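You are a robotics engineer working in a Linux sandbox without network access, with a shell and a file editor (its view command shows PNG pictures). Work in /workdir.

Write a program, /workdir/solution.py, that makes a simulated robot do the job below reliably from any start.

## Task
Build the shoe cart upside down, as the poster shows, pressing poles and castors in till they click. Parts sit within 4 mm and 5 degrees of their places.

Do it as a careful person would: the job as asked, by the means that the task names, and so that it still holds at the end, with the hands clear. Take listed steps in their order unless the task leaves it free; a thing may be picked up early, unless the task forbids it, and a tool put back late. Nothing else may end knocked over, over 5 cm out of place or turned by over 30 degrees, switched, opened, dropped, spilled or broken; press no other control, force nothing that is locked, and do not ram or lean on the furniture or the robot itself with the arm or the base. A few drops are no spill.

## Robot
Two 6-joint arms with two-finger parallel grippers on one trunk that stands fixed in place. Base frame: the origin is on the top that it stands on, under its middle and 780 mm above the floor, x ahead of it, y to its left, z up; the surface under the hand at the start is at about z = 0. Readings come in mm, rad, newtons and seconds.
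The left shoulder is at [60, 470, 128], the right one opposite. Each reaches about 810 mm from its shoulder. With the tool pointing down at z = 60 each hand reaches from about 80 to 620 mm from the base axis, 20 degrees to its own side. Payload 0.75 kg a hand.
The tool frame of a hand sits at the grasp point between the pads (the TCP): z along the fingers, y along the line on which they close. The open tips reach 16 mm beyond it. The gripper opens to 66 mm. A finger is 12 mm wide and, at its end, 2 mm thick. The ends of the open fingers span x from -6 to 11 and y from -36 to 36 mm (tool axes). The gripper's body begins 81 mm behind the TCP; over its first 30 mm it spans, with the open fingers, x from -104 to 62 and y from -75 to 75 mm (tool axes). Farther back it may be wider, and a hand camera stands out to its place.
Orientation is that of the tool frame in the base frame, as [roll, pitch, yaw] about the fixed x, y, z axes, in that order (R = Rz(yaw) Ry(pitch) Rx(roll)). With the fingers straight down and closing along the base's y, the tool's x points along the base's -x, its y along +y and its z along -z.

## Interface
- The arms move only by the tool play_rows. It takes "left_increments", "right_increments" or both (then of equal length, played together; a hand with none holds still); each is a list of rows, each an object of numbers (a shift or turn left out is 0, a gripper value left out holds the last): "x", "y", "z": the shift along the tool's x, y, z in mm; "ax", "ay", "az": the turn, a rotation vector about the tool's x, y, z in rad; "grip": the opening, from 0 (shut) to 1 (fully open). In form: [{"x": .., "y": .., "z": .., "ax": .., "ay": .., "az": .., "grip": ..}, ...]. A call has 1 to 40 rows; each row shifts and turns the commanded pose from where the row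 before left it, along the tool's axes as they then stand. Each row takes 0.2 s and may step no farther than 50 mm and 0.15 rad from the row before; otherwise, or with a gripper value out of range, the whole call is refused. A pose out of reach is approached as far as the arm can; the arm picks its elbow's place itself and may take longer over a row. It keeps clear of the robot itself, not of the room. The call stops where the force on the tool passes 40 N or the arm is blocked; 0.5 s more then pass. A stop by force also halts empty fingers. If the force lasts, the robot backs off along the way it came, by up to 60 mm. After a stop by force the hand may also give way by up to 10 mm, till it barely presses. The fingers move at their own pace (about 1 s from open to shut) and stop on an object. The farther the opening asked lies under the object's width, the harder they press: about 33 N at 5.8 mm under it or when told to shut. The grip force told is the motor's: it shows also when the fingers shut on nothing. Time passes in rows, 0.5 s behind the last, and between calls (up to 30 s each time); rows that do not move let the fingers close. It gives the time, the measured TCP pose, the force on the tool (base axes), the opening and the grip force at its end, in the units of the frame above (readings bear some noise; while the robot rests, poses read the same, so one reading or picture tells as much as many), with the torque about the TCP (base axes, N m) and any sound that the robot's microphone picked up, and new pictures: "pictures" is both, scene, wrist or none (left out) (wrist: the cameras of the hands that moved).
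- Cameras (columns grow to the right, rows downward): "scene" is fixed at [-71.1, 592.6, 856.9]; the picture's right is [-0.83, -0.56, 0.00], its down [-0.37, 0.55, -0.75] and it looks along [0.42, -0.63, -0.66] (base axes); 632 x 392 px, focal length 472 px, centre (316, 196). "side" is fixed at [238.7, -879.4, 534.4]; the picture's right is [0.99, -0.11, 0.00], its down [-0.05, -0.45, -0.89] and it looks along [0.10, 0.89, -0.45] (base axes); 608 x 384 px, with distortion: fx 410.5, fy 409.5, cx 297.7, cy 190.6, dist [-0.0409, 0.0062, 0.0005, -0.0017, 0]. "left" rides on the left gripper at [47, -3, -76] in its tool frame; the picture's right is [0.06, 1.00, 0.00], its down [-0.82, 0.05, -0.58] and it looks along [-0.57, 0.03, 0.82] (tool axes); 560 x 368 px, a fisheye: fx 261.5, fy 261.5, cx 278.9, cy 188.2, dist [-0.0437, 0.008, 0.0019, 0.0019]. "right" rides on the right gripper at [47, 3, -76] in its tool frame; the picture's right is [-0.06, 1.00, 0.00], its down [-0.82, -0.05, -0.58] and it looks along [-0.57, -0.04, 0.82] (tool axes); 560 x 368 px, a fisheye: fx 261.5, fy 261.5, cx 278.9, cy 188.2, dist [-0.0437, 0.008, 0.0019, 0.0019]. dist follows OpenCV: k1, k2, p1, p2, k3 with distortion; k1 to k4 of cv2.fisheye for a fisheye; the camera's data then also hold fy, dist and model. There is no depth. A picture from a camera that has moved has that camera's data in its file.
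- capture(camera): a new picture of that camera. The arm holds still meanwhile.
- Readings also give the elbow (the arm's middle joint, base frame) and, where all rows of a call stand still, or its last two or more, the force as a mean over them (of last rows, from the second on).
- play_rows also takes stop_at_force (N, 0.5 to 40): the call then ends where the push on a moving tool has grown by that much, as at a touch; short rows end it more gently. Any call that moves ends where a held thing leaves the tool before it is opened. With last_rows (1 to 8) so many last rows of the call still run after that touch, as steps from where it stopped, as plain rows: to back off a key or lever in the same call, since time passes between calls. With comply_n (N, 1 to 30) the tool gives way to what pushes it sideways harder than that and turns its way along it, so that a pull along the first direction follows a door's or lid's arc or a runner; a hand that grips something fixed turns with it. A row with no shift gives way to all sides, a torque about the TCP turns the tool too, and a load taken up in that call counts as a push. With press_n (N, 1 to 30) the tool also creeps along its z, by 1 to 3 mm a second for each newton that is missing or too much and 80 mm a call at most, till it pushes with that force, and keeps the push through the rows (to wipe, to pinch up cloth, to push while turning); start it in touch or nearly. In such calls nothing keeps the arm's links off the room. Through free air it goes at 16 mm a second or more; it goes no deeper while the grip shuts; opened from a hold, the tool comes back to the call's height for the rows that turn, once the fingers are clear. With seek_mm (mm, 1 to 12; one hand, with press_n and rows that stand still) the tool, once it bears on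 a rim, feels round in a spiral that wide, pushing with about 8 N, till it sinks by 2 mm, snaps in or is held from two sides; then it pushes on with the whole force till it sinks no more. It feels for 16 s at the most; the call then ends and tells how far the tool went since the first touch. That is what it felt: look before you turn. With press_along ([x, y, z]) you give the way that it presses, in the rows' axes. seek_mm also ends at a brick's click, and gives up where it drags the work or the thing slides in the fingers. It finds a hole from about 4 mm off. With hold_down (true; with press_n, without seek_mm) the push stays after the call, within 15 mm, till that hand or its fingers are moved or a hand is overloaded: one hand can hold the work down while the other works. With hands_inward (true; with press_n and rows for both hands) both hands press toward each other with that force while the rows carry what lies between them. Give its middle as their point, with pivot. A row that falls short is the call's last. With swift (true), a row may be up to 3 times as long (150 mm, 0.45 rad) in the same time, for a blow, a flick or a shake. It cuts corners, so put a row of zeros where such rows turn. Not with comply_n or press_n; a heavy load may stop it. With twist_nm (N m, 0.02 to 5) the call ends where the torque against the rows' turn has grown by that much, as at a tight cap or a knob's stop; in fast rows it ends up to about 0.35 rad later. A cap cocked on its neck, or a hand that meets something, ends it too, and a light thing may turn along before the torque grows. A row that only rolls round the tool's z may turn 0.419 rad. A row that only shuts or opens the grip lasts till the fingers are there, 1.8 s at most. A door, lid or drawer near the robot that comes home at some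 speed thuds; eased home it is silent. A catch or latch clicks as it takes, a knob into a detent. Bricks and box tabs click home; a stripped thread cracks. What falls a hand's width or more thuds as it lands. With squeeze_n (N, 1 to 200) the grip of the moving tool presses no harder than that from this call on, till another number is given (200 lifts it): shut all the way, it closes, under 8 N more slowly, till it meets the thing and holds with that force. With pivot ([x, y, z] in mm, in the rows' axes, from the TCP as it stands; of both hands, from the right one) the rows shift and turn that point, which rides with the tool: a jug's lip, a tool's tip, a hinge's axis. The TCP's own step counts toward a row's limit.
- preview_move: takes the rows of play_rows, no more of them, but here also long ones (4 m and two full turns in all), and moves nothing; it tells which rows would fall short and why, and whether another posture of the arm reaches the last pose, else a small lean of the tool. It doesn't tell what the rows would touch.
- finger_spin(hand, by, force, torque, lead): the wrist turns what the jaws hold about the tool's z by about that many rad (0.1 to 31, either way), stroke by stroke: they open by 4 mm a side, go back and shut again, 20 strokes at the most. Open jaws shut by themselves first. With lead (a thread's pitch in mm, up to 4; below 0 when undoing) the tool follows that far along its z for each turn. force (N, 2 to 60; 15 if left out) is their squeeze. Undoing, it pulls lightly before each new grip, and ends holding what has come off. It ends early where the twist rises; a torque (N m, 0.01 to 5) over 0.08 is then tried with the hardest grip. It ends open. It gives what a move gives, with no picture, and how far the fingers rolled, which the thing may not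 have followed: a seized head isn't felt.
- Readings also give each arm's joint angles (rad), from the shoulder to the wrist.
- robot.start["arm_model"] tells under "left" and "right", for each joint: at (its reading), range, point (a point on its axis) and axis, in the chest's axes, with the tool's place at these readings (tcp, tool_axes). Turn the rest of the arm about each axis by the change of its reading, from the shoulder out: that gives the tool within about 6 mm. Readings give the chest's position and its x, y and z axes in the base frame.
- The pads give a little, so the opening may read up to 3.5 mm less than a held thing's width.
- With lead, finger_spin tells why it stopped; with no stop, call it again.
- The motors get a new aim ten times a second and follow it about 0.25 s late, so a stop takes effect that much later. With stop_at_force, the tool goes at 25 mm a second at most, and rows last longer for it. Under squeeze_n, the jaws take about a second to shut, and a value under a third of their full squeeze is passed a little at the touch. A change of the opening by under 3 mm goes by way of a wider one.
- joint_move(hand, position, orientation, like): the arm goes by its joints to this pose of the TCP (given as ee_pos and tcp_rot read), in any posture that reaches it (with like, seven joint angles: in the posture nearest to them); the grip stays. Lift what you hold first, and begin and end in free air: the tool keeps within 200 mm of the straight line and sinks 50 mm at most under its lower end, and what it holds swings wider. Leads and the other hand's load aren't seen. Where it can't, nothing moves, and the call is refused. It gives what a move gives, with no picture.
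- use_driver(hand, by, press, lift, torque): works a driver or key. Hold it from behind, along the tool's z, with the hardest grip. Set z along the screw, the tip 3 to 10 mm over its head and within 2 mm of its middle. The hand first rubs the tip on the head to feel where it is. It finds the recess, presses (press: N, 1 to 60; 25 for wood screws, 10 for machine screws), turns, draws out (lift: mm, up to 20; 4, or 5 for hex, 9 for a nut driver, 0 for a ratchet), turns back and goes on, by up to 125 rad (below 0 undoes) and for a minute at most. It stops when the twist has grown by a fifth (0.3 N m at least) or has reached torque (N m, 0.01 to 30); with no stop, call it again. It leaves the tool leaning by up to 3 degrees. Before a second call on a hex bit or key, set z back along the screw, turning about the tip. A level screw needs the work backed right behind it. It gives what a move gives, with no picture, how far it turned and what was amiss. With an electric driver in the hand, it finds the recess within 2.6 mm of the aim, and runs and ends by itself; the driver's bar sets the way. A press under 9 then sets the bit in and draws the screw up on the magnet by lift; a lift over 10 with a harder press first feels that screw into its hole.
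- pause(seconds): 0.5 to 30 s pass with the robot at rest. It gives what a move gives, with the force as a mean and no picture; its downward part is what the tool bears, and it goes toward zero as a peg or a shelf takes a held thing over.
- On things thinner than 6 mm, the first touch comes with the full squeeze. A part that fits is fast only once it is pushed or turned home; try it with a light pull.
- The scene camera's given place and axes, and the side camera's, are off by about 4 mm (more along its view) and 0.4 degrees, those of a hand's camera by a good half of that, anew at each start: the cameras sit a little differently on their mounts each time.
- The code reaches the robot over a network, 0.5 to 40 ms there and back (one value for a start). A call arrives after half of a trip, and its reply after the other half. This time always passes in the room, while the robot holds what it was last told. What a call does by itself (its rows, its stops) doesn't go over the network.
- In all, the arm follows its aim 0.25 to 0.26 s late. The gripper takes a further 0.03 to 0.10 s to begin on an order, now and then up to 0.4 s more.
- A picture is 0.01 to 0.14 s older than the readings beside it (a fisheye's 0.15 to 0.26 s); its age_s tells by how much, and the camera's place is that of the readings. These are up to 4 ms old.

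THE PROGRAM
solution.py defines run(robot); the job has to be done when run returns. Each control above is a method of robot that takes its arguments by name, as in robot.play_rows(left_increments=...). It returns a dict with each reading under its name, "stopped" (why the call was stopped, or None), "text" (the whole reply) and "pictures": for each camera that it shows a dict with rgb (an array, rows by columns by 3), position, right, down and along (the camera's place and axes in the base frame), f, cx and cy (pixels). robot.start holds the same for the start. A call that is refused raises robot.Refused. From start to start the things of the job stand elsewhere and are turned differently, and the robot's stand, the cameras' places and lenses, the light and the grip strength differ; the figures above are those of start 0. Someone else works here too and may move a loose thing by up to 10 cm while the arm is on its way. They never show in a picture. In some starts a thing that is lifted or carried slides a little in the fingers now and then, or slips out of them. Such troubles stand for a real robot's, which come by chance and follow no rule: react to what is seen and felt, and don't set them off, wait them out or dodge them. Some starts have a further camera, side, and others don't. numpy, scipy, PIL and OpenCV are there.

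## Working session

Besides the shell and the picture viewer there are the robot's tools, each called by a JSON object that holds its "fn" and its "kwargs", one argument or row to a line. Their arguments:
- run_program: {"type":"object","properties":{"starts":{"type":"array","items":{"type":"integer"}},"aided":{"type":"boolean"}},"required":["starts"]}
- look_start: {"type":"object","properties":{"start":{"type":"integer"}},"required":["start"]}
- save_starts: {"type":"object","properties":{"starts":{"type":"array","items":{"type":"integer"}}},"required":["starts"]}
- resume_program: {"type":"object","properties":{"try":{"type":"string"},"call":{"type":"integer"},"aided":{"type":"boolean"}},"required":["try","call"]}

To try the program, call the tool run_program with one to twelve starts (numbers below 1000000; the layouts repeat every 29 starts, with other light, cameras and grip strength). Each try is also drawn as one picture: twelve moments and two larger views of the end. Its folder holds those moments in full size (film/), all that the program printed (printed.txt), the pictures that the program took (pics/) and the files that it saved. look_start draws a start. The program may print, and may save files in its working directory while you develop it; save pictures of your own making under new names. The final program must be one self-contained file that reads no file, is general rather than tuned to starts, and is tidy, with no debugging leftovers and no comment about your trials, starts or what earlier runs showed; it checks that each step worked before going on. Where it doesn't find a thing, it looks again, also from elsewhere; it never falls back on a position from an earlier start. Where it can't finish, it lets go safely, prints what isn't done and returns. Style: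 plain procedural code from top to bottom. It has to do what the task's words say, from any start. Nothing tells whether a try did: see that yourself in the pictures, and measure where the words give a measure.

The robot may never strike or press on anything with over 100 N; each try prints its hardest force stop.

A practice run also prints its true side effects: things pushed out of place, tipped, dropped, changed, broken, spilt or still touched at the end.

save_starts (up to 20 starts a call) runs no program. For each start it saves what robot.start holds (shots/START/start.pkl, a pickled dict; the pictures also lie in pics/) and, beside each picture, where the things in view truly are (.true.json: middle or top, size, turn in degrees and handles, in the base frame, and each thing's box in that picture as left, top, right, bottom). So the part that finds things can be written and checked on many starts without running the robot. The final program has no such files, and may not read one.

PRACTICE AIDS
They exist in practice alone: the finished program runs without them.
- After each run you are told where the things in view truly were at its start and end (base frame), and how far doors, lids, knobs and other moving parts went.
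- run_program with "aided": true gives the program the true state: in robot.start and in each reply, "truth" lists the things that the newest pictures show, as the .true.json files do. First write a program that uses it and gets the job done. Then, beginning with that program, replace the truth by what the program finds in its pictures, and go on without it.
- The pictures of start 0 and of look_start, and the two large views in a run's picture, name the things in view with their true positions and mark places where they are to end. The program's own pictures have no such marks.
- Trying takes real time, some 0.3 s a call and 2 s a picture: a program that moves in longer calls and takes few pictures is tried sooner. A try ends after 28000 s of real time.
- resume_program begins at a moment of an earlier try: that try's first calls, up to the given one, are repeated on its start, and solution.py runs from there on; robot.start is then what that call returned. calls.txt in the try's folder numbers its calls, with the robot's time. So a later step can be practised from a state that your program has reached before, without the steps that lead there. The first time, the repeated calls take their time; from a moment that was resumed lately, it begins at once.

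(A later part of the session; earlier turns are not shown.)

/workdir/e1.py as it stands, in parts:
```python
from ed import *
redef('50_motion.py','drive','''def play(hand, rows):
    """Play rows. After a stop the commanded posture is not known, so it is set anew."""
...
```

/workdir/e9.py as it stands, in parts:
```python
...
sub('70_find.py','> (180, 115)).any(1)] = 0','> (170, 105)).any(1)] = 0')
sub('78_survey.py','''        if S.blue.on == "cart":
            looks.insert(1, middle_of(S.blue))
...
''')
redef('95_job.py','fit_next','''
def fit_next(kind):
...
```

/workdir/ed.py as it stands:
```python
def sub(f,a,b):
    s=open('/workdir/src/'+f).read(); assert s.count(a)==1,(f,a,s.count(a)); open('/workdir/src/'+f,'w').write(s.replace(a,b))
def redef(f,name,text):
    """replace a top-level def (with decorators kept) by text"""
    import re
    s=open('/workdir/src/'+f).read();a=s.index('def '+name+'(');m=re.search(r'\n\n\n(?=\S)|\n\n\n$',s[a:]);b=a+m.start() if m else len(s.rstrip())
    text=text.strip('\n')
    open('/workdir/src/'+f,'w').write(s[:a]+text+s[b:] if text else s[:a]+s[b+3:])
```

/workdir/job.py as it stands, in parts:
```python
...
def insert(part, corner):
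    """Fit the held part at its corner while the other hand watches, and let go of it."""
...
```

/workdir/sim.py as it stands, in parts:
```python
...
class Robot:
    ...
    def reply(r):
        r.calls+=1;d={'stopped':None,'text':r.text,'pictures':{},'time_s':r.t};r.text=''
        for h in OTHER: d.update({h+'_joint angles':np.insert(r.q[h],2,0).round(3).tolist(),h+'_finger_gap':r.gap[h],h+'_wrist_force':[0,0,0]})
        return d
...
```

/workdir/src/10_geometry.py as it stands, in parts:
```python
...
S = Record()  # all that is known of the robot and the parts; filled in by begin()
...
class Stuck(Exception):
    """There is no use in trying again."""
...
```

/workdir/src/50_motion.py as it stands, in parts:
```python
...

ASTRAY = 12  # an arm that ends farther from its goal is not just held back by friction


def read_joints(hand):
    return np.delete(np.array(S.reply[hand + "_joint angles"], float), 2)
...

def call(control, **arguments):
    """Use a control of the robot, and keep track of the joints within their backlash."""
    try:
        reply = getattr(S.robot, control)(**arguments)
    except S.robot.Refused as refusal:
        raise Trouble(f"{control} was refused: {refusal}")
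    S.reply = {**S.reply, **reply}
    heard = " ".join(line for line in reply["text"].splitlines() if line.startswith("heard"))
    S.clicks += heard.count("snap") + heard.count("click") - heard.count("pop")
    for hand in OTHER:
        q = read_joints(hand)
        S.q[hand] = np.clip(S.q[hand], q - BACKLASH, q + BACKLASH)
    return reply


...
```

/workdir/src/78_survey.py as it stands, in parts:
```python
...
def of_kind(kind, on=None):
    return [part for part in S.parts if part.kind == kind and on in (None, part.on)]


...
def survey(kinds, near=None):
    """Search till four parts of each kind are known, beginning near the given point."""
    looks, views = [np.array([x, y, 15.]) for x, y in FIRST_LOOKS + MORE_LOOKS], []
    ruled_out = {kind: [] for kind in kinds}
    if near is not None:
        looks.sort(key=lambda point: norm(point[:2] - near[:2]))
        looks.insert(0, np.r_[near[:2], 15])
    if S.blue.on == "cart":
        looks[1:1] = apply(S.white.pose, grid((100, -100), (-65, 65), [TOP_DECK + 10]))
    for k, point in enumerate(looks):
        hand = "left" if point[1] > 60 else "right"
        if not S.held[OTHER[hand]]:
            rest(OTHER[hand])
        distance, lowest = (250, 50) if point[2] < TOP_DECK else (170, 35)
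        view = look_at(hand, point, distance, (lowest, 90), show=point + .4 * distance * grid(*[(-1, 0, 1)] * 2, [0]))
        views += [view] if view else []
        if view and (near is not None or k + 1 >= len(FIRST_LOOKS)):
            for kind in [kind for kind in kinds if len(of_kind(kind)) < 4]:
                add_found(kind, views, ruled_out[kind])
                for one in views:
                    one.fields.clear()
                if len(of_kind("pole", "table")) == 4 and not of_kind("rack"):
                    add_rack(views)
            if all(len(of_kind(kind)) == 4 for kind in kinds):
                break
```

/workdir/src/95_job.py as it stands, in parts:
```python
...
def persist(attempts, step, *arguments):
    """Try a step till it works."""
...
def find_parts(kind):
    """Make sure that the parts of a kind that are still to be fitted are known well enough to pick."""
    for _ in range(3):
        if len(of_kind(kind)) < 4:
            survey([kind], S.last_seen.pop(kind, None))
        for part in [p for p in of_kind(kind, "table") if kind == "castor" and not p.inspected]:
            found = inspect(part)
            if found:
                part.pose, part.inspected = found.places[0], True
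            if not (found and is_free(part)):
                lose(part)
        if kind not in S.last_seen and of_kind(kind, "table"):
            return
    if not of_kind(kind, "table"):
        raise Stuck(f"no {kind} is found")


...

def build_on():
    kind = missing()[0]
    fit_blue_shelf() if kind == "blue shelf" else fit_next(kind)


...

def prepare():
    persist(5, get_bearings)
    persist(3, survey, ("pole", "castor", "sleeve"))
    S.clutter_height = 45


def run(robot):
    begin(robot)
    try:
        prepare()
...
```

View /workdir/v/a.png

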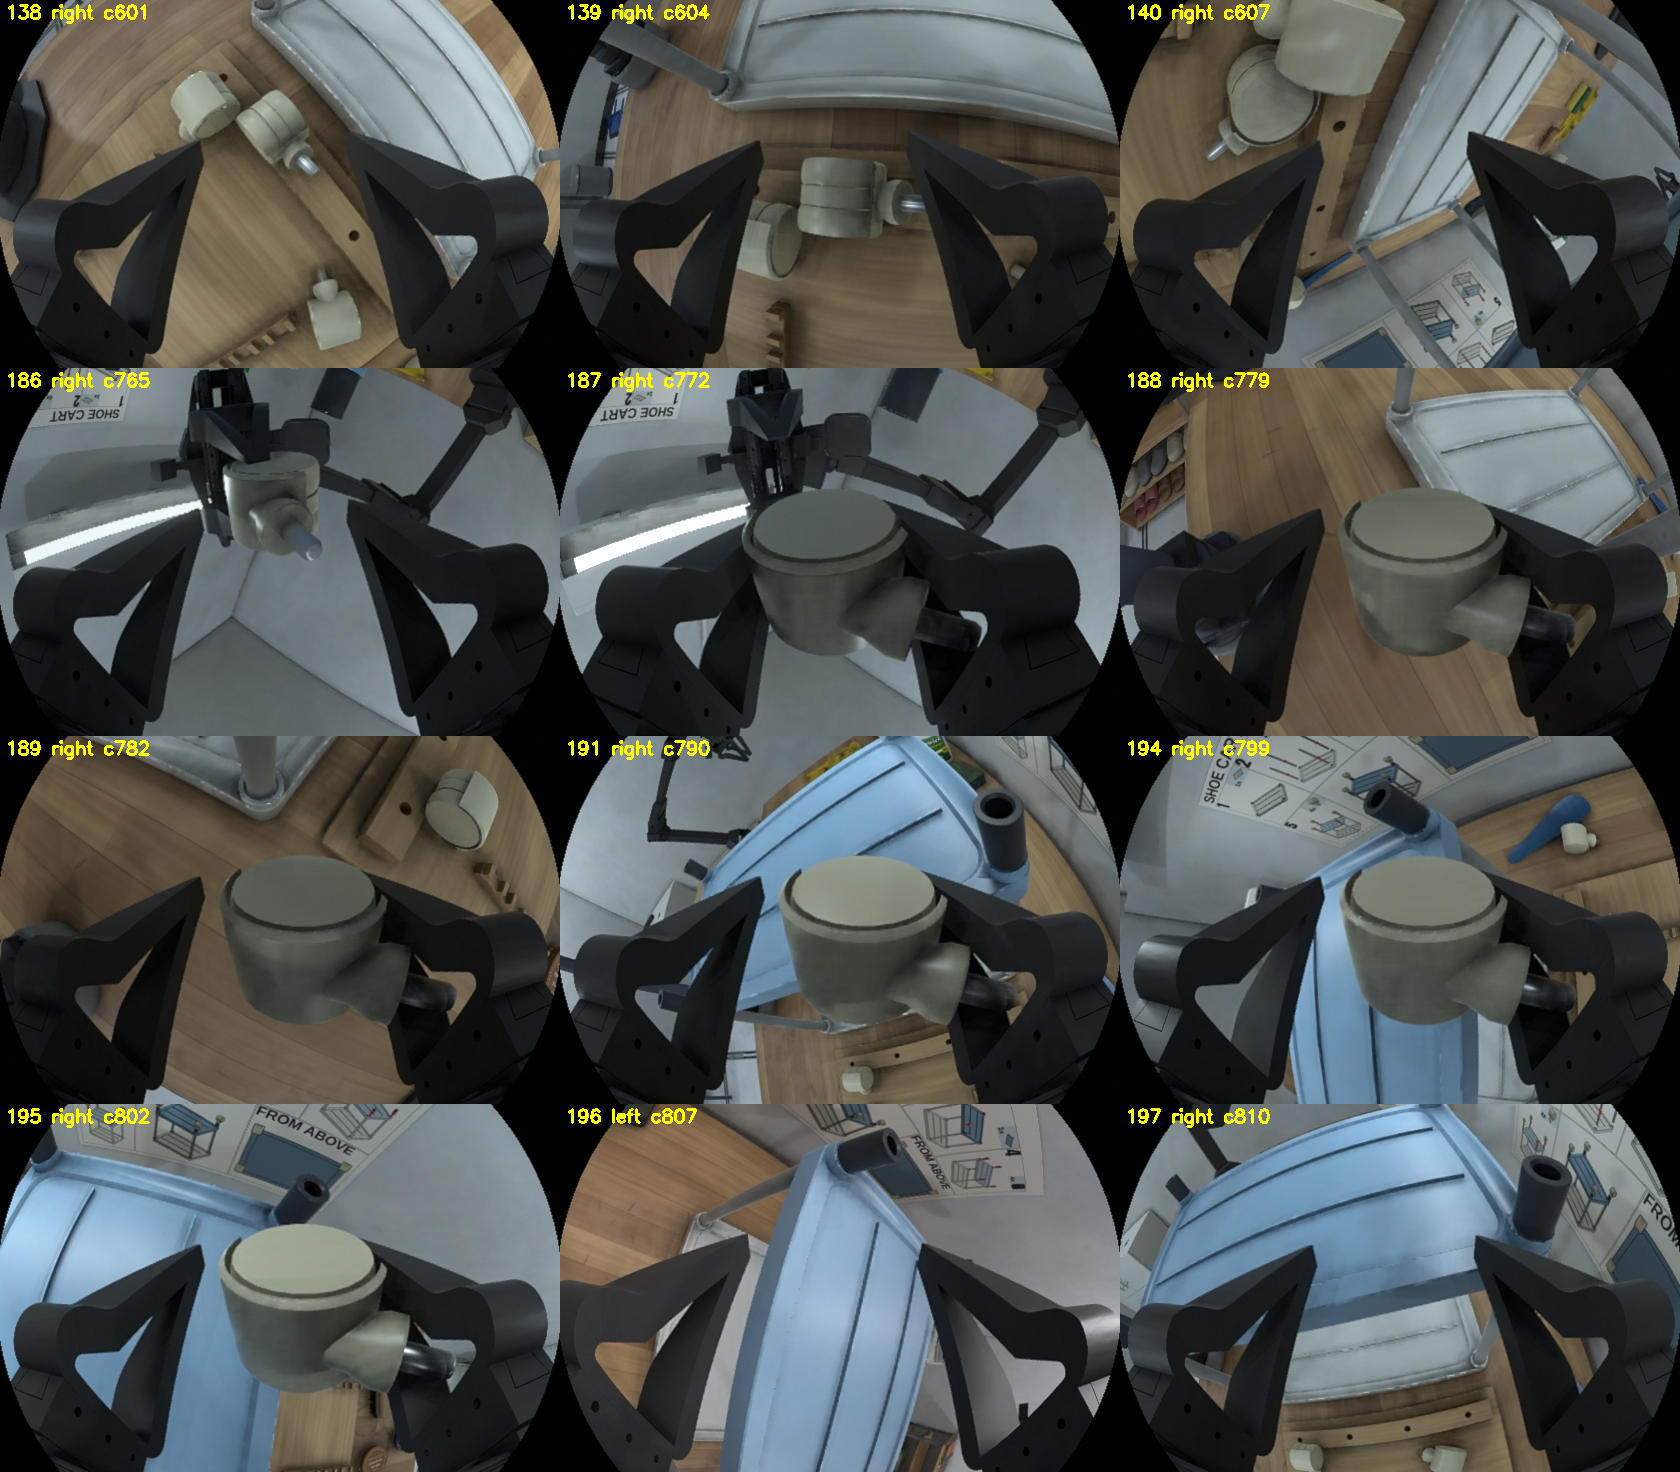

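```bash
cd /workdir && awk -F'[][ ]' '$2>=744 && $2<=760' runs/035_start44/out.txt | cut -c1-200 | grep -v '^trying'; cat > /tmp/e.py <<'EOF'
import sys;sys.path.insert(0,'/workdir')
from ed import *
sub('95_job.py','''        if len(of_kind(kind)) < 4:
            survey([kind]''','''        if kind in S.last_seen or not of_kind(kind, "table"):
            survey([kind]''')
redef('95_job.py','prepare','''
def prepare():
    persist(5, get_bearings)
    for _ in range(2):
        kinds = [kind for kind in ("pole", "castor", "sleeve") if len(of_kind(kind)) < 4]
        if kinds:
            persist(3, survey, kinds)
    S.clutter_height = 45
''')
sub('95_job.py','''def build_on():
''','''def build_on():
    check_time()
''')
sub('78_survey.py','''    for k, point in enumerate(looks):
''','''    for k, point in enumerate(looks):
        check_time()
''')
sub('50_motion.py','''held back by friction

''','''held back by friction
PATIENCE = 3000  # s; about twice as long as the job takes

''')
sub('50_motion.py','''def call(control''','''def check_time():
    if S.reply["time_s"] > PATIENCE:
        raise Stuck("it takes too long")


def call(control''')
EOF
python /tmp/e.py; head -c 600 runs/035_start44/calls.txt; sed -n '30,$p' src/10_geometry.py; sed -n '1,84p;100,137p' src/20_shapes.py
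```

```text
[744 2500s]       step push 0 gap 34.3 F [0.9 7.9 3.2] | true [222.0, 122.0, 354.0] y-32 t1 mine [221.  118.1 350.8] | true [216.0, 113.0, 319.0] y-59 t0
[745 2502s]       step push 0 gap 34.3 F [1.  7.5 2.5] | true [222.0, 122.0, 349.0] y-32 t1 mine [221.2 117.5 346.5] | true [216.0, 113.0, 319.0] y-59 t0
[746 2507s]       step push 0 gap 34.3 F [1.  9.4 5.1] | true [220.0, 121.0, 345.0] y-32 t1 mine [219.2 116.8 341.7] | true [216.0, 112.0, 318.0] y-59 t0
[747 2511s]       step push 0 gap 34.3 F [0.7 6.8 2.7] | true [221.0, 121.0, 345.0] y-32 t1 mine [219.2 116.8 341.7] | true [216.0, 112.0, 318.0] y-59 t0
[748 2515s]       step push 4 gap 34.3 F [0.8 4.3 3. ] | true [221.0, 121.0, 344.0] y-31 t1 mine [219.2 116.4 342.9] | true [216.0, 112.0, 318.0] y-59 t0
[749 2520s]       step push 8 gap 34.3 F [-1.  -3.3 -2.2] | true [220.0, 119.0, 343.0] y-31 t0 mine [217.5 115.9 340.6] | true [215.0, 111.0, 319.0] y-59 t0
[750 2524s]    HEARD ['heard: snap']
[750 2524s]       step push 8 gap 34.3 F [-0.2  2.4  3.8] | true [220.0, 120.0, 343.0] y-31 t0 mine [217.5 115.9 340.6] | true [215.0, 110.0, 318.0] y-59 t0
[751 2528s]    HEARD ['heard: pop']
[751 2528s]       step push 6 gap 34.3 F [-0.1  2.   1.3] | true [221.0, 120.0, 343.0] y-31 t0 mine [217.5 115.9 340.6] | true [215.0, 110.0, 319.0] y-59 t0
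[751 2528s]   < press height 1.47 [-3.8 -1.6] F [-0.1  2.   1.3] 11.8/3 7.5/2 2.5/5 2.5/3 3.7/3 1.5/-2 1.5/4 1.5/1
[751 2528s]   NOCLICK 1
[752 2532s]   HEARD ['heard: snap']
[753 2535s]   eased up | true [220.0, 120.0, 344.0] y-31 t0 mine [216.  116.1 343.8]
[754 2540s]    HEARD ['heard: pop']
[754 2540s]       step push 0 gap 34.3 F [1.2 6.7 3.2] | true [221.0, 121.0, 347.0] y-31 t1 mine [217.4 115.9 345.6] | true [215.0, 110.0, 319.0] y-59 t0
[755 2545s]       step push 4 gap 34.3 F [-0.3  1.3 -0.1] | true [220.0, 121.0, 345.0] y-31 t1 mine [217.2 116.  345.1] | true [215.0, 111.0, 319.0] y-59 t0
[756 2550s]       step push 8 gap 34.3 F [-1.8 -3.2  0.4] | true [221.0, 120.0, 345.0] y-31 t1 mine [216.3 116.2 344.5] | true [215.0, 111.0, 318.0] y-59 t0
[757 2555s]    HEARD ['heard: snap']
[757 2555s]       step push 12 gap 34.3 F [-0.7 -4.2  2.8] | true [220.0, 120.0, 343.0] y-31 t0 mine [215.4 116.7 343.3] | true [215.0, 111.0, 318.0] y-59 t0
[758 2560s]   < press height 4.21 [-6.  -0.8] F [0.9 4.4 1.8] 6.4/3 5.9/-0 5.4/0 4.2/3 4.2/2
[759 2562s]   opened; lunge [-0.1  0.2  0.3] | true [220.0, 120.0, 343.0] y-31 t0 mine [215.3 117.  343.6]
[760 2564s]   rss 301
[760 2564s]  < insert white [380.5   6.6   0.1] -0.11 | true [381.0, 10.0, 17.0] y0 t0 mine [380.5   6.6  17.1]
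[760 2564s] CHECKPOINT state_760.pkl
[760 2564s] < fit_next None
[760 2564s] > fit_next castor [3]
[760 2565s]  > pick castor@[ 508. -170.   52.] tilt 2 right w35 [ 1.  0. 48.] z[ 0.6  0.  -0.8] cost 0.0 wider 0.0
1 0.9 s joint_move
2 1.7 s joint_move
3 2.9 s play_rows
4 4.0 s play_rows
5 5.1 s pause
6 5.1 s capture
7 10.1 s play_rows
8 11.1 s pause
9 11.1 s capture
10 16.9 s play_rows
11 18.0 s pause
12 18.0 s capture
13 23.2 s play_rows
14 24.2 s pause
15 24.3 s capture
16 31.0 s play_rows
17 32.1 s pause
18 32.1 s capture
19 37.0 s play_rows
20 38.1 s pause
21 38.1 s capture
22 46.0 s play_rows
23 47.0 s pause
24 47.0 s capture
25 54.1 s play_rows
26 57.3 s play_rows
27 58.3 s pause
28 58.4 s capture
29 65.5 s play_rows
30 66.6 s pause
31 66.6 s capture
32 69.6 s play_rows
33 70.6 s pause
34 70.7 s c
# ---------------------------------------------------------------- geometry

def unit(v):
    return v / np.maximum(norm(v, axis=-1, keepdims=True), 1e-12)


def grid(*axes):
    """All combinations of the given values, one to a row."""
    return np.stack(np.meshgrid(*axes, indexing="ij"), -1).reshape(-1, len(axes)).astype(float)


def steps(first, last, step):
    return np.arange(first, last + step / 2, step)


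def frame(rotation, position):
    T = np.zeros(np.broadcast_shapes(np.shape(rotation)[:-2], np.shape(position)[:-1]) + (4, 4))
    T[..., :3, :3], T[..., :3, 3], T[..., 3, 3] = rotation, position, 1
    return T


def at(position):
    return frame(np.eye(3), position)


def shift(x=0, y=0, z=0):
    return at(np.stack(np.broadcast_arrays(x, y, z), -1))


def turn(axis, angle):
    i, j = (axis + 1) % 3, (axis + 2) % 3
    T = np.zeros(np.shape(angle) + (4, 4))
    T[..., axis, axis] = T[..., 3, 3] = 1
    T[..., i, i] = T[..., j, j] = np.cos(angle)
    T[..., j, i], T[..., i, j] = np.sin(angle), -np.sin(angle)
    return T


def rx(angle):
    return turn(0, angle)


def ry(angle):
    return turn(1, angle)


def rz(angle):
    return turn(2, angle)


def twist(x):
    """The pose for a shift and a rotation vector."""
    x = np.array(x, float)
    return frame(Rotation.from_rotvec(x[..., 3:]).as_matrix(), x[..., :3])


def untwist(T):
    return np.concatenate([T[..., :3, 3], Rotation.from_matrix(T[..., :3, :3]).as_rotvec()], -1)


def apply(T, points):
    return np.asarray(points, float) @ np.swapaxes(T[..., :3, :3], -1, -2) + T[..., None, :3, 3]


def heading(T):
    return np.arctan2(T[1, 0], T[0, 0])


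def raised(T, height):
    return shift(z=height) @ T


def backed(T, length):
    return T @ shift(z=-length)


def between(A, B, share):
    """Poses on the straight way from A to B."""
    x = untwist(inv(A) @ B)
    return A @ twist(np.multiply.outer(share, x))


# ---------------------------------------------------------------- shapes

def block(x, y, z, corner=0):
    """A box over the given ranges, its upright edges rounded: its middle, half sizes, radius."""
    low, high = np.array([x, y, z], float).T
    return at((low + high) / 2), (high - low) / 2 - [corner, corner, 0], corner


def rod(radius, z, x=0, y=0):
    return block((x - radius, x + radius), (y - radius, y + radius), z, radius)


def moved(T, one):
    return (T @ one[0],) + one[1:]


def ring(radius, z, x=0, y=0, angles=steps(0, 345, 15) * DEG):
    return np.c_[x + radius * np.cos(angles), y + radius * np.sin(angles), np.full(len(angles), z)]


def hull(*points, creased=True):
    """A convex solid: its face planes, and its edges as two ends and two face normals each."""
    points = np.vstack(points)
    convex = ConvexHull(points)
    face, k = np.nonzero(convex.neighbors > np.arange(len(convex.neighbors))[:, None])
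    normals = convex.equations[:, :3]
    edges = np.stack([points[convex.simplices[face, (k + 1) % 3]],
                      points[convex.simplices[face, (k + 2) % 3]],
                      normals[face], normals[convex.neighbors[face, k]]], 1)
    bend = (edges[:, 2] * edges[:, 3]).sum(1)
    middle = points.mean(0)
    return Record(points=points, planes=np.unique(convex.equations.round(5), axis=0),
                  edges=edges[bend < .9999], crease=creased & (bend[bend < .9999] < .6),
                  middle=middle, radius=norm(points - middle, axis=1).max())


def block_hull(one, creased=True):
    T, half, corner = one
    rims = [ring(corner, z, x, y) for x, y, z in grid(*zip(-half, half))]
    return hull(apply(T, np.unique(np.vstack(rims), axis=0)), creased=creased)


def block_balls(one):
    """Balls (x, y, z, radius) that fill a block."""
    T, half, corner = one
    half = half + [corner, corner, 0]
    radius = half.min()
    counts = np.ceil(2 * (half - radius) / max(1.4 * radius, 9)).astype(int) + 1
    centres = grid(*[np.linspace(-a, a, n) for a, n in zip(half - radius, counts)])
    return np.c_[apply(T, centres), np.full(len(centres), radius)]


def loop(points, normal):
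    """A closed line drawn on a face."""
    return np.stack([points, np.roll(points, -1, 0), np.broadcast_to(normal, points.shape)], 1)


def shape(blocks, solids=None, lines=(), step=3, colour=None):
    """Blocks and balls serve to keep clear of a thing, the rest to recognise it."""
    solids = [block_hull(b) for b in blocks] if solids is None else solids
    for one, other in permutations(solids, 2):
        outside = (one.edges[:, :2].mean(1) @ other.planes[:, :3].T + other.planes[:, 3]).max(1) > -.1
        one.edges, one.crease = one.edges[outside], one.crease[outside]
    return Record(blocks=blocks, balls=np.vstack([block_balls(b) for b in blocks]), solids=solids,
                  lines=np.vstack([np.zeros((0, 3, 3)), *lines]), step=step, colour=colour)


def shelf_shape(bore, colour, grooves=()):
    slab = block_hull(block((-180, 180), (-115, 115), (0, 24.2), 13), False)
    bosses = [rod(13.4, (24.2, SHELF_TOP), x, y) for x, y in SOCKETS]
    solids = [slab] + [block_hull(b) for b in bosses]
    for solid in solids:  # a top must not hide the lines that lie just below it
        solid.planes[solid.planes[:, 2] > .9, 3] += 4 if solid is slab else 1.5
    lines = [loop(ring(bore, 33, x, y)[::-1], (0, 0, 1)) for x, y in SOCKETS]
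    lines += [loop(grid((-148, 148), (y - half, y + half), [DECK])[[0, 1, 3, 2]], (0, 0, 1))
              for y, half in grooves]
    return shape([block((-180, 180), (-115, 115), (0, DECK), 13)] + bosses, solids, lines, 5, colour)


def pole_shape():
    tube, tip = rod(8, (0, 260)), rod(5.5, (260, 308))
    point = hull(ring(5.5, 260), ring(5.5, 302), ring(3.5, 308))
    return shape([tube, tip], [block_hull(tube), point], step=4, colour=GREY)

def rack_shape():
    """The board with the poles' cradles and the castors' bar, about the middle of the poles."""
    board, bar = block((-175, 167), (-80, 190), (-28, -20)), block((-165, 165), (145, 173), (-20, 0))
    cradles = [block((x - 6, x + 6), (-74, 74), (-20, -3)) for x in (-112, 67)]
    return shape([board, bar] + cradles, [block_hull(board), block_hull(bar)], step=6, colour=WOOD)


@lru_cache(None)
def finger_shape(gap):
    """Both fingers in the tool frame, at an opening of so many whole mm."""
    pieces = [((-3, 9.5), (0, 4), (9, 17)), ((-6, 12.5), (0, 8), (-2, 9)),
              ((-10, 16), (0, 13), (-18, -2)), ((-15, 21), (0, 21), (-38, -18)),
              ((-19, 26), (4, 30), (-81, -38))]
    blade = np.array([(8.4, 0, 17), (-1.5, 0, 17), (8.4, 1.5, 17), (-1.5, 1.5, 17), (21, 6, -38),
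                      (21, 21, -38), (-19, 6.5, -57), (-19, 22, -57), (10, 6, -60)])
    knuckle = np.vstack([ring(12, y, 14, -48)[:, [0, 2, 1]] for y in (7.5, 30)])
    root = grid((-19, 23), (7, 28), (-57, -75))
    blocks = [block(x, sorted(side * (np.array(y) + gap / 2)), z)
              for side in (1, -1) for x, y, z in pieces]
    solids = [hull((points + [0, gap / 2, 0]) * [1, side, 1], creased=False)
              for points in (blade, knuckle, root) for side in (1, -1)]
    return shape(blocks, solids)


# A part's frame has z up as the part is fitted, and its origin at the part's lower end.
SOCKETS = np.array([(166.2, 101.3), (166.2, -101.3), (-166.2, 101.3), (-166.2, -101.3)])
DECK, SHELF_TOP = 20.5, 34
AXLE = shift(11.7, 0, 46.2) @ rx(90 * DEG)  # the frame of a castor's wheels, z along the axle
# Colours: brightness, redness and greenness against the white shelf (as logarithms), and their spread.
WHITE = (-.1, .02, 0), (.4, .13, .05)
BLUE = (-.2, -.35, .02), (.45, .17, .06)
GREY = (-.5, .01, 0), (.28, .12, .04)
BLACK = (-1.65, .01, -.015), (.6, .18, .06)
CREAM = (-.3, .18, .047), (.45, .11, .03)
WOOD = (-.68, .49, .03), (.6, .2, .06)
DARKEST = -1.9
SHAPES = {"white shelf": shelf_shape(8.3, WHITE), "blue shelf": shelf_shape(6.4, BLUE),
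          "pole": pole_shape(), "sleeve": sleeve_shape(), "castor": castor_shape(),
```

```bash
cd /workdir && sed -n '1,/^def route/p' src/40_paths.py; sed -n '1,/^def thing/p' src/60_vision.py; sed -n '1,/^def spots/p' src/70_find.py; cat src/75_calibrate.py
```

```text
# ---------------------------------------------------------------- what stands where

WEIGHT = {"blue shelf": 4, "pole": .6, "sleeve": .1, "castor": .3}  # N
MIDDLE = {"white shelf": 17, "blue shelf": 17, "pole": 154, "sleeve": 17, "castor": 40, "rack": 0}
FIXTURES = [(MAST, np.eye(4))] + [(ARM_BASE, SHOULDER[hand]) for hand in OTHER]


def new_part(kind, pose):
    """A part's pose is given in the frame of what it is on: the table, the cart or a hand."""
    part = Record(kind=kind, on="table", pose=pose, corner=None, inspected=False, misses=0)
    S.parts.append(part)
    return part


def place_of(part):
    if part.on == "table":
        return part.pose
    return (S.white.pose if part.on == "cart" else tool(part.on)) @ part.pose


def middle_of(part):
    return (place_of(part) @ shift(z=MIDDLE[part.kind]))[:3, 3]


def body(part):
    return SHAPES[part.kind], place_of(part)


def hand_bodies(T, gap):
    return [(finger_shape(round(gap)), T), (PALM, T)]


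def arm_bodies(hand, q=None):
    q = S.q[hand] if q is None else q
    upper, fore, _ = links(hand, q)
    return [(UPPER_ARM, upper), (FOREARM, fore)] + hand_bodies(true_pose(hand, q), opening(hand))


def blocks_of(bodies):
    return [moved(T, one) for form, T in bodies for one in form.blocks]


def cart_core():
    """A block that keeps the arms from reaching through the cart, unless a part has fallen into it."""
    core = [moved(S.white.pose, block((-120, 120), (-50, 50), (0, 268)))]
    inside = any(clearance(np.r_[middle_of(p), 55][None], core) < 0
                 for p in S.parts if p.on == "table" and p.kind in DRUMS)
    return [] if inside else core


def built_cart():
    """The blocks of the poles and the blue shelf as they will stand."""
    bodies = [(SHAPES["pole"], S.white.pose @ shift(x, y, SEAT["pole"])) for x, y in SOCKETS]
    return blocks_of(bodies + [(SHAPES["blue shelf"], S.white.pose @ shift(z=SEAT["blue shelf"]))]) + cart_core()


def obstacles(hand=None, but=None):
    """The blocks that an arm has to keep clear of; with no hand named, the arms are left out."""
    bodies = FIXTURES + (arm_bodies(OTHER[hand]) if hand else [])
    bodies += [body(part) for part in S.parts if part is not but
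               and (part.on not in OTHER or part.on == OTHER.get(hand))]
    return [TABLE] + S.furniture + blocks_of(bodies) + (cart_core() if S.blue.on == "cart" else [])


def clearance(balls, blocks, far=40):
    """For each set of balls, its least distance from the blocks, told up to far."""
    flat = balls.reshape(-1, 4).T.astype(np.float32)
    least = np.full(flat.shape[1], far, np.float32)
    reach = flat[3] + far
    for T, half, corner in blocks:
        extent = np.abs(T[:3, :3]) @ (half + [corner, corner, 0])
        near = np.flatnonzero(np.abs(flat[1] - np.float32(T[1, 3])) - reach < extent[1])
        for k in (2, 0):
            near = near[np.abs(flat[k, near] - T[k, 3]) - reach[near] < extent[k]]
        if len(near):
            x, y, z = np.abs(T[:3, :3].T @ (flat[:3, near] - T[:3, 3:])) - half[:, None]
            side = np.hypot(x.clip(0), y.clip(0)) + np.maximum(x, y).clip(None, 0) - corner
            distance = np.hypot(side.clip(0), z.clip(0)) + np.maximum(side, z).clip(None, 0)
            least[near] = np.minimum(least[near], distance - flat[3, near])
    return least.reshape(balls.shape[:-1]).min(-1)


def balls_at(form, T, pad=0):
    centres = apply(T, form.balls[:, :3])
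    return np.concatenate([centres, 0 * centres[..., :1] + form.balls[:, 3:] + pad], -1)


def forearm_clearance(hand, q, kind, pose):
    """The room between the forearm and a part that its hand holds at that pose."""
    _, fore, T = links(hand, q)
    return clearance(balls_at(SHAPES[kind], inv(fore) @ T @ pose), FOREARM.blocks)


def arm_clearance(hand, q, gap, blocks, load=None, in_transit=False):
    """The room round an arm at q. Only in transit must fingers and load stay over the clutter."""
    upper, fore, _ = links(hand, q)
    T = true_pose(hand, q)
    clutter = [moved(shift(z=S.clutter_height if in_transit else 18), TABLE)] + S.clutter
    bulk = [balls_at(UPPER_ARM, upper, 6), balls_at(FOREARM, fore, 6), balls_at(PALM, T, 6)]
    fine = [balls_at(finger_shape(round(gap)), T)]
    fine += [balls_at(SHAPES[load.kind], T @ load.pose)] if load else []
    room = np.minimum(clearance(np.concatenate(bulk, -2), blocks + clutter),
                      clearance(np.concatenate(fine, -2), blocks + clutter * in_transit))
    return np.minimum(room, forearm_clearance(hand, q, load.kind, load.pose)) if load else room


# ---------------------------------------------------------------- paths

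JOINT_SCALE = np.array([550, 550, 450, 220, 260, 130])  # roughly how far the hand sweeps, mm / rad


def sweep(a, b):
    return norm((a - b) * JOINT_SCALE, axis=-1)


def route(hand, goal, margin):
# ---------------------------------------------------------------- pictures

def project(lens, points):
    """Pixels of points that are given in the camera's frame."""
    x, y, z = np.moveaxis(points, -1, 0)
    k = lens.get("dist")
    if lens.get("model") == "fisheye":
        radius = np.hypot(x, y) + 1e-9
        angle = np.arctan2(radius, z)
        scale = angle * np.polyval([*k[::-1], 1], angle * angle) / radius
        u, v = x * scale, y * scale
    else:
        u, v = (np.clip(a / np.maximum(z, 1), -1.3, 1.3) for a in (x, y))
        if k is not None:
            square = u * u + v * v
            scale = np.polyval([k[4], k[1], k[0], 1], square)
            u, v = (u * scale + 2 * k[2] * u * v + k[3] * (square + 2 * u * u),
                    v * scale + 2 * k[3] * u * v + k[2] * (square + 2 * v * v))
    return np.stack([lens["cx"] + lens["f"] * u, lens["cy"] + lens.get("fy", lens["f"]) * v], -1)


def sample(image, pixels):
    """The image's values between its pixels; 0 outside it."""
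    flat = pixels.reshape(-1, 2).astype(np.float32)
    table = np.pad(flat, ((0, 512 - len(flat) % 512), (0, 0))).reshape(-1, 512, 2)
    values = cv2.remap(image, table, None, cv2.INTER_LINEAR).reshape((-1,) + image.shape[2:])
    return values[:len(flat)].reshape(pixels.shape[:-1] + image.shape[2:])


def blur(image, sigma):
    return cv2.GaussianBlur(image, (0, 0), sigma)


def camera_pose(picture):
    u, _, v = np.linalg.svd(np.array([picture[k] for k in ("right", "down", "along")]).T)
    return frame(u @ v, picture["position"])


def silhouette(lens, solids, T, grow):
    """Where solids at the camera-frame pose T lie in the picture."""
    mask = np.zeros(lens["rgb"].shape[:2], np.uint8)
    share = np.linspace(0, 1, 5)[:, None, None]
    for solid in solids:
        points = solid.edges[:, 0] * share + solid.edges[:, 1] * (1 - share)
        pixels = project(lens, apply(T, points.reshape(-1, 3)))
        cv2.fillConvexPoly(mask, cv2.convexHull(pixels.round().astype(np.int32)), 1)
    return cv2.dilate(mask, cv2.getStructuringElement(cv2.MORPH_ELLIPSE, (2 * grow + 1,) * 2)) > 0


def free_area(hand, gap, tips_free=False):
    """The part of a hand camera's picture that shows neither its fingers nor the lens's rim."""
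    lens, area = S.lenses[hand], np.zeros(S.lenses[hand]["rgb"].shape[:2], np.float32)
    rows, columns = np.indices(area.shape)
    area[3:-3, 3:-3] = (np.hypot(columns - lens["cx"], rows - lens["cy"]) <= 272)[3:-3, 3:-3]
    fingers = finger_shape(round(gap)).solids[2 * tips_free:]
    return area * ~silhouette(lens, fingers, inv(S.mount[hand]), 12 if tips_free else 4)


def share_in_view(hand, gap, points):
    """How plainly the hand's camera sees points that are given in its frame, on the average."""
    return sample(blur(free_area(hand, gap), 6), project(S.lenses[hand], points)).mean(-1)


def make_view(camera, picture, tips_free=False):
    """A picture made ready for fitting, with the camera's pose and the arms that may hide things."""
    rgb = blur(picture["rgb"].astype(np.float32), .7)
    red, green, blue = np.moveaxis(rgb, -1, 0)
    hues = blur(np.dstack([2 * (red - blue), 3 * green - 1.5 * (red + blue)]), .7)
    view = Record(camera=camera, lens=picture, features=np.dstack([rgb.mean(2), hues]),
                  tints=np.log(rgb + 8) @ np.float32([[1 / 3, 1, -.5], [1 / 3, 0, 1], [1 / 3, -1, -.5]]),
                  level=blur(rgb.mean(2), 4) + 25, fields={}, usable=np.zeros(red.shape, np.float32),
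                  pose=camera_pose(picture), spread=np.array([4, 4, 6, .007, .007, .007]),
                  arms=[b for hand in OTHER if hand != camera for b in arm_bodies(hand)])
    view.usable[3:-3, 3:-3] = 1
    if camera in OTHER:
        view.q, view.pose = S.q[camera].copy(), tool(camera) @ S.mount[camera]
        view.spread = np.array([2, 2, 2, .008, .008, .008])
        view.usable = free_area(camera, opening(camera), tips_free)
    dx, dy = (cv2.Sobel(view.features, -1, *d) / 8 / view.level[..., None] for d in ((1, 0), (0, 1)))
    xx, xy, yy = (blur((a * b).sum(2), 1.2) * view.usable for a, b in ((dx, dx), (dx, dy), (dy, dy)))
    view.grain = np.dstack([xx - yy, 2 * xy]) / (xx + yy + .03 ** 2)[..., None]
    return view


def take(*cameras):
    """New views, taken once the arms have come to rest."""
    call("pause", seconds=.5)
    return [make_view(c, call("capture", camera=c)["pictures"][c]) for c in cameras]


def likeness(view, colour):
    """How much each pixel has the colour, from 0 to 1."""
    if colour not in view.fields:
        tints = np.maximum(view.tints - S.white_tint[view.camera], [DARKEST, -9, -9])
        view.fields[colour] = np.exp(-.3 * np.float32(((tints - colour[0]) / colour[1]) ** 2).sum(2) ** 1.5)
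    return view.fields[colour]


def edge_field(view, colour, softness):
    """For each pixel the grain of the picture's edges, and the way in which the colour ends."""
    if (colour, softness) not in view.fields:
        like = blur(likeness(view, colour), 1.2)
        fall = np.dstack([-.35 * cv2.Sobel(like, -1, *d) * view.usable for d in ((1, 0), (0, 1))])
        view.fields[colour, softness] = blur(np.dstack([view.grain, fall]), softness)
    return view.fields[colour, softness]


# ---------------------------------------------------------------- fitting shapes to edges

def hidden(bodies, eye, points):
    """Which of the points have one of the bodies between them and the eye."""
    result = np.zeros(len(points), bool)
    length = norm(points - eye, axis=1)
    rays = (points - eye) / length[:, None]
    for form, T in bodies:
        origin, local = (eye - T[:3, 3]) @ T[:3, :3], rays @ T[:3, :3]
        for solid in form.solids:
            middle = solid.middle - origin
            near = np.flatnonzero(middle @ middle - (local @ middle) ** 2 < solid.radius ** 2)
            if len(near):
                slope = local[near] @ solid.planes[:, :3].T + 1e-9
                depth = -(solid.planes[:, :3] @ origin + solid.planes[:, 3] + .15) / slope
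                enter = np.where(slope < 0, depth, 0).max(1)
                leave = np.where(slope > 0, depth, np.inf).min(1)
                result[near] |= (enter < leave) & (enter < length[near] - 1)
    return result


def contour(form, eye):
    """Points on the shape's edges that face the eye, and the steps along them, anticlockwise."""
    pieces = [form.lines[(unit(eye - form.lines[:, 0]) * form.lines[:, 2]).sum(1) > .12, :2]]
    for solid in form.solids:
        one, two = (((eye - solid.edges[:, 0]) * solid.edges[:, k]).sum(1) > 0 for k in (2, 3))
        ends = solid.edges[(one != two) | (one & two & solid.crease), :2]
        inward = (np.cross(ends[:, 1] - ends[:, 0], eye - ends[:, 0]) * (solid.middle - ends[:, 0])).sum(1)
        pieces.append(np.where(inward[:, None, None] < 0, ends, ends[:, ::-1]))
    a, b = np.vstack(pieces).transpose(1, 0, 2)
    count = np.maximum(1, np.round(norm(b - a, axis=1) / form.step)).astype(int)
    k = np.repeat(np.arange(len(a)), count)
    along = ((b - a) / count[:, None])[k]
    return a[k] + along * (np.arange(len(k)) - (np.cumsum(count) - count)[k] + .5)[:, None], along


def edges(view, camera, bodies, others):
    """The bodies' edge points that the camera sees: in space, in the picture, normals, weights."""
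    eye, points, along = camera[:3, 3], [], []
    for form, T in bodies:
        p, a = contour(form, (eye - T[:3, 3]) @ T[:3, :3])
        points.append(apply(T, p))
        along.append(a @ T[:3, :3].T)
    points, along = np.vstack(points), np.vstack(along)
    local = apply(inv(camera), points)
    pixels = project(view.lens, local)
    tangent = (project(view.lens, local + .02 * along @ camera[:3, :3]) - pixels) * 50
    seen = (sample(view.usable, pixels) > .9) & (local[:, 2] > 5) & (norm(tangent, axis=1) > .2)
    seen[seen] = ~hidden(bodies + others + view.arms, eye, points[seen])
    return (points[seen], pixels[seen], unit(tangent[seen])[:, ::-1] * [-1, 1],
            np.minimum(norm(tangent[seen], axis=1) / 4, 1))


def nearest_edge(view, pixels, normals, span):
    """How far along each normal the picture has an edge, and how clear that is."""
    offsets = steps(-span - 1.5, span + 1.5, .5)
    line = pixels[:, None] + normals[:, None] * offsets[:, None]
    side = normals[:, None, ::-1] * [1, -1]
    values = sum(sample(view.features, line + k * side) for k in (-1, 0, 1)) / 3
    slope = norm(values[:, 4:] - values[:, :-4], axis=2) / 2
    slope *= (sample(view.usable, line[:, 2:-2]) > .9) / (sample(view.level, pixels)[:, None] + 1e-3)
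    before, here, after, offsets = slope[:, :-2], slope[:, 1:-1], slope[:, 2:], offsets[3:-3]
    peak = (here >= before) & (here > after) & (here > .012)
    best = (peak * here / (here + .08) * np.exp(-1.4 * (offsets / span) ** 2)).argmax(1)
    a, b, c, found = (m[np.arange(len(best)), best] for m in (before, here, after, peak))
    offset = offsets[best] + .25 * (a - c) / np.minimum(a - 2 * b + c, -1e-6)
    return found * offset, found * b / (b + .04)


def thing(parts, pivot, spread, pose=None):
# ---------------------------------------------------------------- finding things by colour

# How each kind looks from above as it lies: heights, half length, half width, free margin.
FOOTPRINT = {"white shelf": ((24,), 180, 115, 15), "blue shelf": ((24,), 180, 115, 15),
             "pole": ((10, 28), 130, 7, 12), "sleeve": ((14, 25, 36), 11, 11, 14),
             "castor": ((26, 44, 62), 18, 18, 18)}
CELL = 3
TABLE_X, TABLE_Y = steps(21, 750, CELL), steps(-621, 621, CELL)


def open_area(view):
    """The picture's parts that show neither its rim nor an arm nor what stands up from the cart."""
    if "open" not in view.fields:
        screens = view.arms + [body(p) for p in S.parts if p.on == "cart" and p is not S.blue]
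        masks = [silhouette(view.lens, form.solids, inv(view.pose) @ T, 2) for form, T in screens]
        view.fields["open"] = view.usable * ~np.any(masks, 0)
    return view.fields["open"]


def tints_at(view, points):
    pixels = project(view.lens, apply(inv(view.pose), points))
    return sample(view.tints, pixels)[sample(open_area(view), pixels) > .9]


def colour_at(view, colour, points):
    pixels = project(view.lens, apply(inv(view.pose), points))
    return sample(likeness(view, colour) * open_area(view), pixels)


def guess_white(view):
    """Tell from the table's wood how white will look to this camera."""
    tints = tints_at(view, grid(TABLE_X[30:-10:4], TABLE_Y[::4], [0]))
    wood = tints[tints[:, 1] >= np.percentile(tints[:, 1], 60)]
    S.white_tint[view.camera] = np.median(wood, 0) - WOOD[0]


def learn_white(views):
    """Note how the white shelf looks in one camera's views."""
    deck = apply(S.white.pose, grid(steps(-140, 140, 20), steps(-80, 40, 20), [20]))
    S.white_tint[views[0].camera] = np.median(np.vstack([tints_at(v, deck) for v in views]), 0)


def note_room(views, abreast, doubt):
    """Place the room by where the table's wood ends at the wall."""
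    xs, balance = steps(560, 860, 3), 0
    points = grid(xs, abreast + steps(-500, 300, 10), [0])
    for view in views:
        seen = sample(open_area(view), project(view.lens, apply(inv(view.pose), points)))
        balance += (colour_at(view, WOOD, points) - .25 * seen).reshape(len(xs), -1).sum(1)
    corner = shift(xs[np.cumsum(balance).argmax()] - doubt, abreast)
    S.furniture, S.clutter = ([moved(corner, b) for b in blocks] for blocks in (FURNITURE, SIDE_CLUTTER))


def colour_plan(colour, views, height):
    """How much the level at that height has the colour, seen from above."""
    points = grid(TABLE_X, TABLE_Y, [height]).reshape(len(TABLE_X), len(TABLE_Y), 3)
    total, weights = 3e-10, 1e-9
    for view in views:
        pixels = project(view.lens, apply(inv(view.pose), points))
        rays = points - view.pose[:3, 3]
        sharpness = view.lens["f"] * rays[..., 2].clip(None, 0) / (rays ** 2).sum(2)
        weight = sample(open_area(view), pixels) * sharpness ** 4
        total, weights = total + weight * sample(likeness(view, colour), pixels), weights + weight
    return np.float32(total / weights)


def spots(kind, views, count, known=(), floor=0):
# ---------------------------------------------------------------- calibration

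def measure_mount(hand):
    """Find where the hand's camera really sits, from how it sees the open fingers."""
    view = make_view(hand, S.reply["pictures"][hand], tips_free=True)
    guess_white(view)
    tips = []
    for x, y in ((0, 0), (2, 0), (-2, 0), (0, 2), (0, -2)):
        fingers = Record(parts=[], pose=tool(hand) @ shift(x, y), spread=np.repeat([1.5, 1e-4], 3),
                         bodies=[(finger_shape(round(opening(hand))), np.eye(4))])
        tips.append(fit([held_still(view)], [fingers], (5, 4, 3, 2, 2)))
    best = max(tips, key=lambda f: f.scores[0])
    S.mount[hand] = inv(best.poses[0]) @ best.cameras[0]


def sightings_in(view, doubt):
    """The shelves' poses as a hand's camera sees them, and how to weigh errors of these."""
    view.pose = true_pose(view.camera, view.q) @ S.mount[view.camera]
    both = thing([S.white, S.blue], S.white.pose, np.full(6, 1e-4))
    free = Record(**{**vars(aligned(view, both, doubt)), "spread": np.repeat([10, .05], 3)})
    free.pose, result = fit([free], [both], (10, 8, 6, 4)).cameras[0], []
    for shelf in both.parts:
        found = fit([held_still(free)], [thing([shelf], shelf.pose, np.repeat([10, .04], 3))])
        if found.scores[0] > .55 and found.tally[0, 0, 0] > 35:
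            covariance = 6 * found.covariance[6:, 6:] + np.diag(np.repeat([1.3, .004], 3) ** 2)
            result.append(Record(view=view, shelf=shelf, seen=inv(found.cameras[0]) @ found.places[0],
                                 weights=np.linalg.cholesky(inv(covariance)).T))
    view.fields.clear()
    return result


def solve_arms(sightings, guesses):
    """The arms' errors and the shelves' poses that best explain the sightings."""
    shelves = [S.white, S.blue]
    corners = np.c_[SOCKETS, np.zeros(4)]
    spread = np.r_[ERROR_SPREAD, ERROR_SPREAD, np.tile([7, 7, 15, .1, .1, .02], 2)]
    joints = np.array([s.view.q for s in sightings])
    left = np.array([s.view.camera == "left" for s in sightings])[:, None, None]
    which = [int(s.shelf is S.blue) for s in sightings]
    seen, weights = (np.array([vars(s)[k] for s in sightings]) for k in ("seen", "weights"))

    def unpack(x):
        x = x * spread
        return dict(left=x[:18], right=x[18:36]), np.array(guesses) @ twist(x[36:].reshape(2, 6))

    def misfit(x):
        errors, poses = unpack(x)
        cameras = np.where(left, *[true_pose(h, joints, errors[h]) @ S.mount[h] for h in OTHER])
        off = np.einsum("nij,nj->ni", weights, untwist(inv(cameras @ seen) @ poses[which]))
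        off /= (1 + (off ** 2).sum(1, keepdims=True) / 30) ** .35
        heights = np.sort(apply(poses, corners)[..., 2], axis=1)
        heights[:, 2:] /= (1 + heights[:, 2:] ** 2) ** .45  # one side may rest on something
        return np.r_[x, off.ravel(), heights.ravel()]

    S.errors, poses = unpack(least_squares(misfit, 0 * spread, max_nfev=12).x)
    for shelf, pose in zip(shelves, poses):
        shelf.pose = pose


def find_shelves():
    """Find both shelves roughly in a fixed camera's picture, with the arms out of its way.
    The fixed cameras take turns at this."""
    camera, table = S.fixed_cameras[0], grid(steps(150, 600, 50), steps(-150, 450, 50), [20])
    S.fixed_cameras = S.fixed_cameras[1:] + [camera]
    eye = np.array(S.lenses[camera]["position"])
    for hand in OTHER:
        asides = REST + grid(steps(-1.5, 0, .3), (-.5, 0, .4), [0], [0], [0], [0])
        asides += S.random.normal(size=asides.shape) * .05
        asides = asides[arm_clearance(hand, asides, 66, obstacles(hand), None, True) > S.margin]
        travel(hand, min(asides, default=REST, key=lambda q: hidden(arm_bodies(hand, q), eye, table).mean()
                         + sweep(q, S.q[hand]) / 20000))
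    view = take(camera)[0]
    guess_white(view)
    if not all(find_shelf(shelf, [held_still(view)]) for shelf in (S.white, S.blue, S.white)):
        raise Trouble("the shelves were not found")
    learn_white([view])
    note_room([view], S.white.pose[1, 3], 20)


def calibrate():
    """Let each arm look at the shelves from many postures, to learn how its readings err."""
    guesses, views, sightings = [S.white.pose, S.blue.pose], {hand: [] for hand in OTHER}, []
    bosses = np.vstack([apply(T, np.c_[SOCKETS, np.full(4, SHELF_TOP)]) for T in guesses])
    for hand, share in (("left", .5), ("right", .15)):
        point, tried = middle_of(S.white) * (1 - share) + middle_of(S.blue) * share, []

        def novelty(q):
            apart = [norm((q - p) * [1, 1, 1, 1, 1.5, .6], axis=1) for p in tried]
            return -2.5 * np.min(apart, 0).clip(0, 1.5) if tried else 0

        while len(views[hand]) < 6 and len(tried) < 12:
            known = len(views[hand]) >= 2
            S.margin = 26 if known else 38
            view = look_at(hand, point, 330, (25, 85) if known else (50, 80),
                           show=bosses[:8 if hand == "left" else 4], novelty=novelty)
            tried.append(S.q[hand])
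            found = sightings_in(view, .09 if known else .15) if view else []
            if found:
                views[hand].append(view)
                sightings += found
                solve_arms(sightings, guesses)
        if len(views[hand]) < 4:
            raise Trouble(f"the {hand} arm could not be calibrated")
        rest(hand)
    solve_arms([s for hand in OTHER for v in views[hand] for s in sightings_in(v, .03)], guesses)
    for hand in OTHER:
        learn_white(views[hand])
    note_room(views["left"] + views["right"], S.white.pose[1, 3], 0)
    S.margin = 18
```

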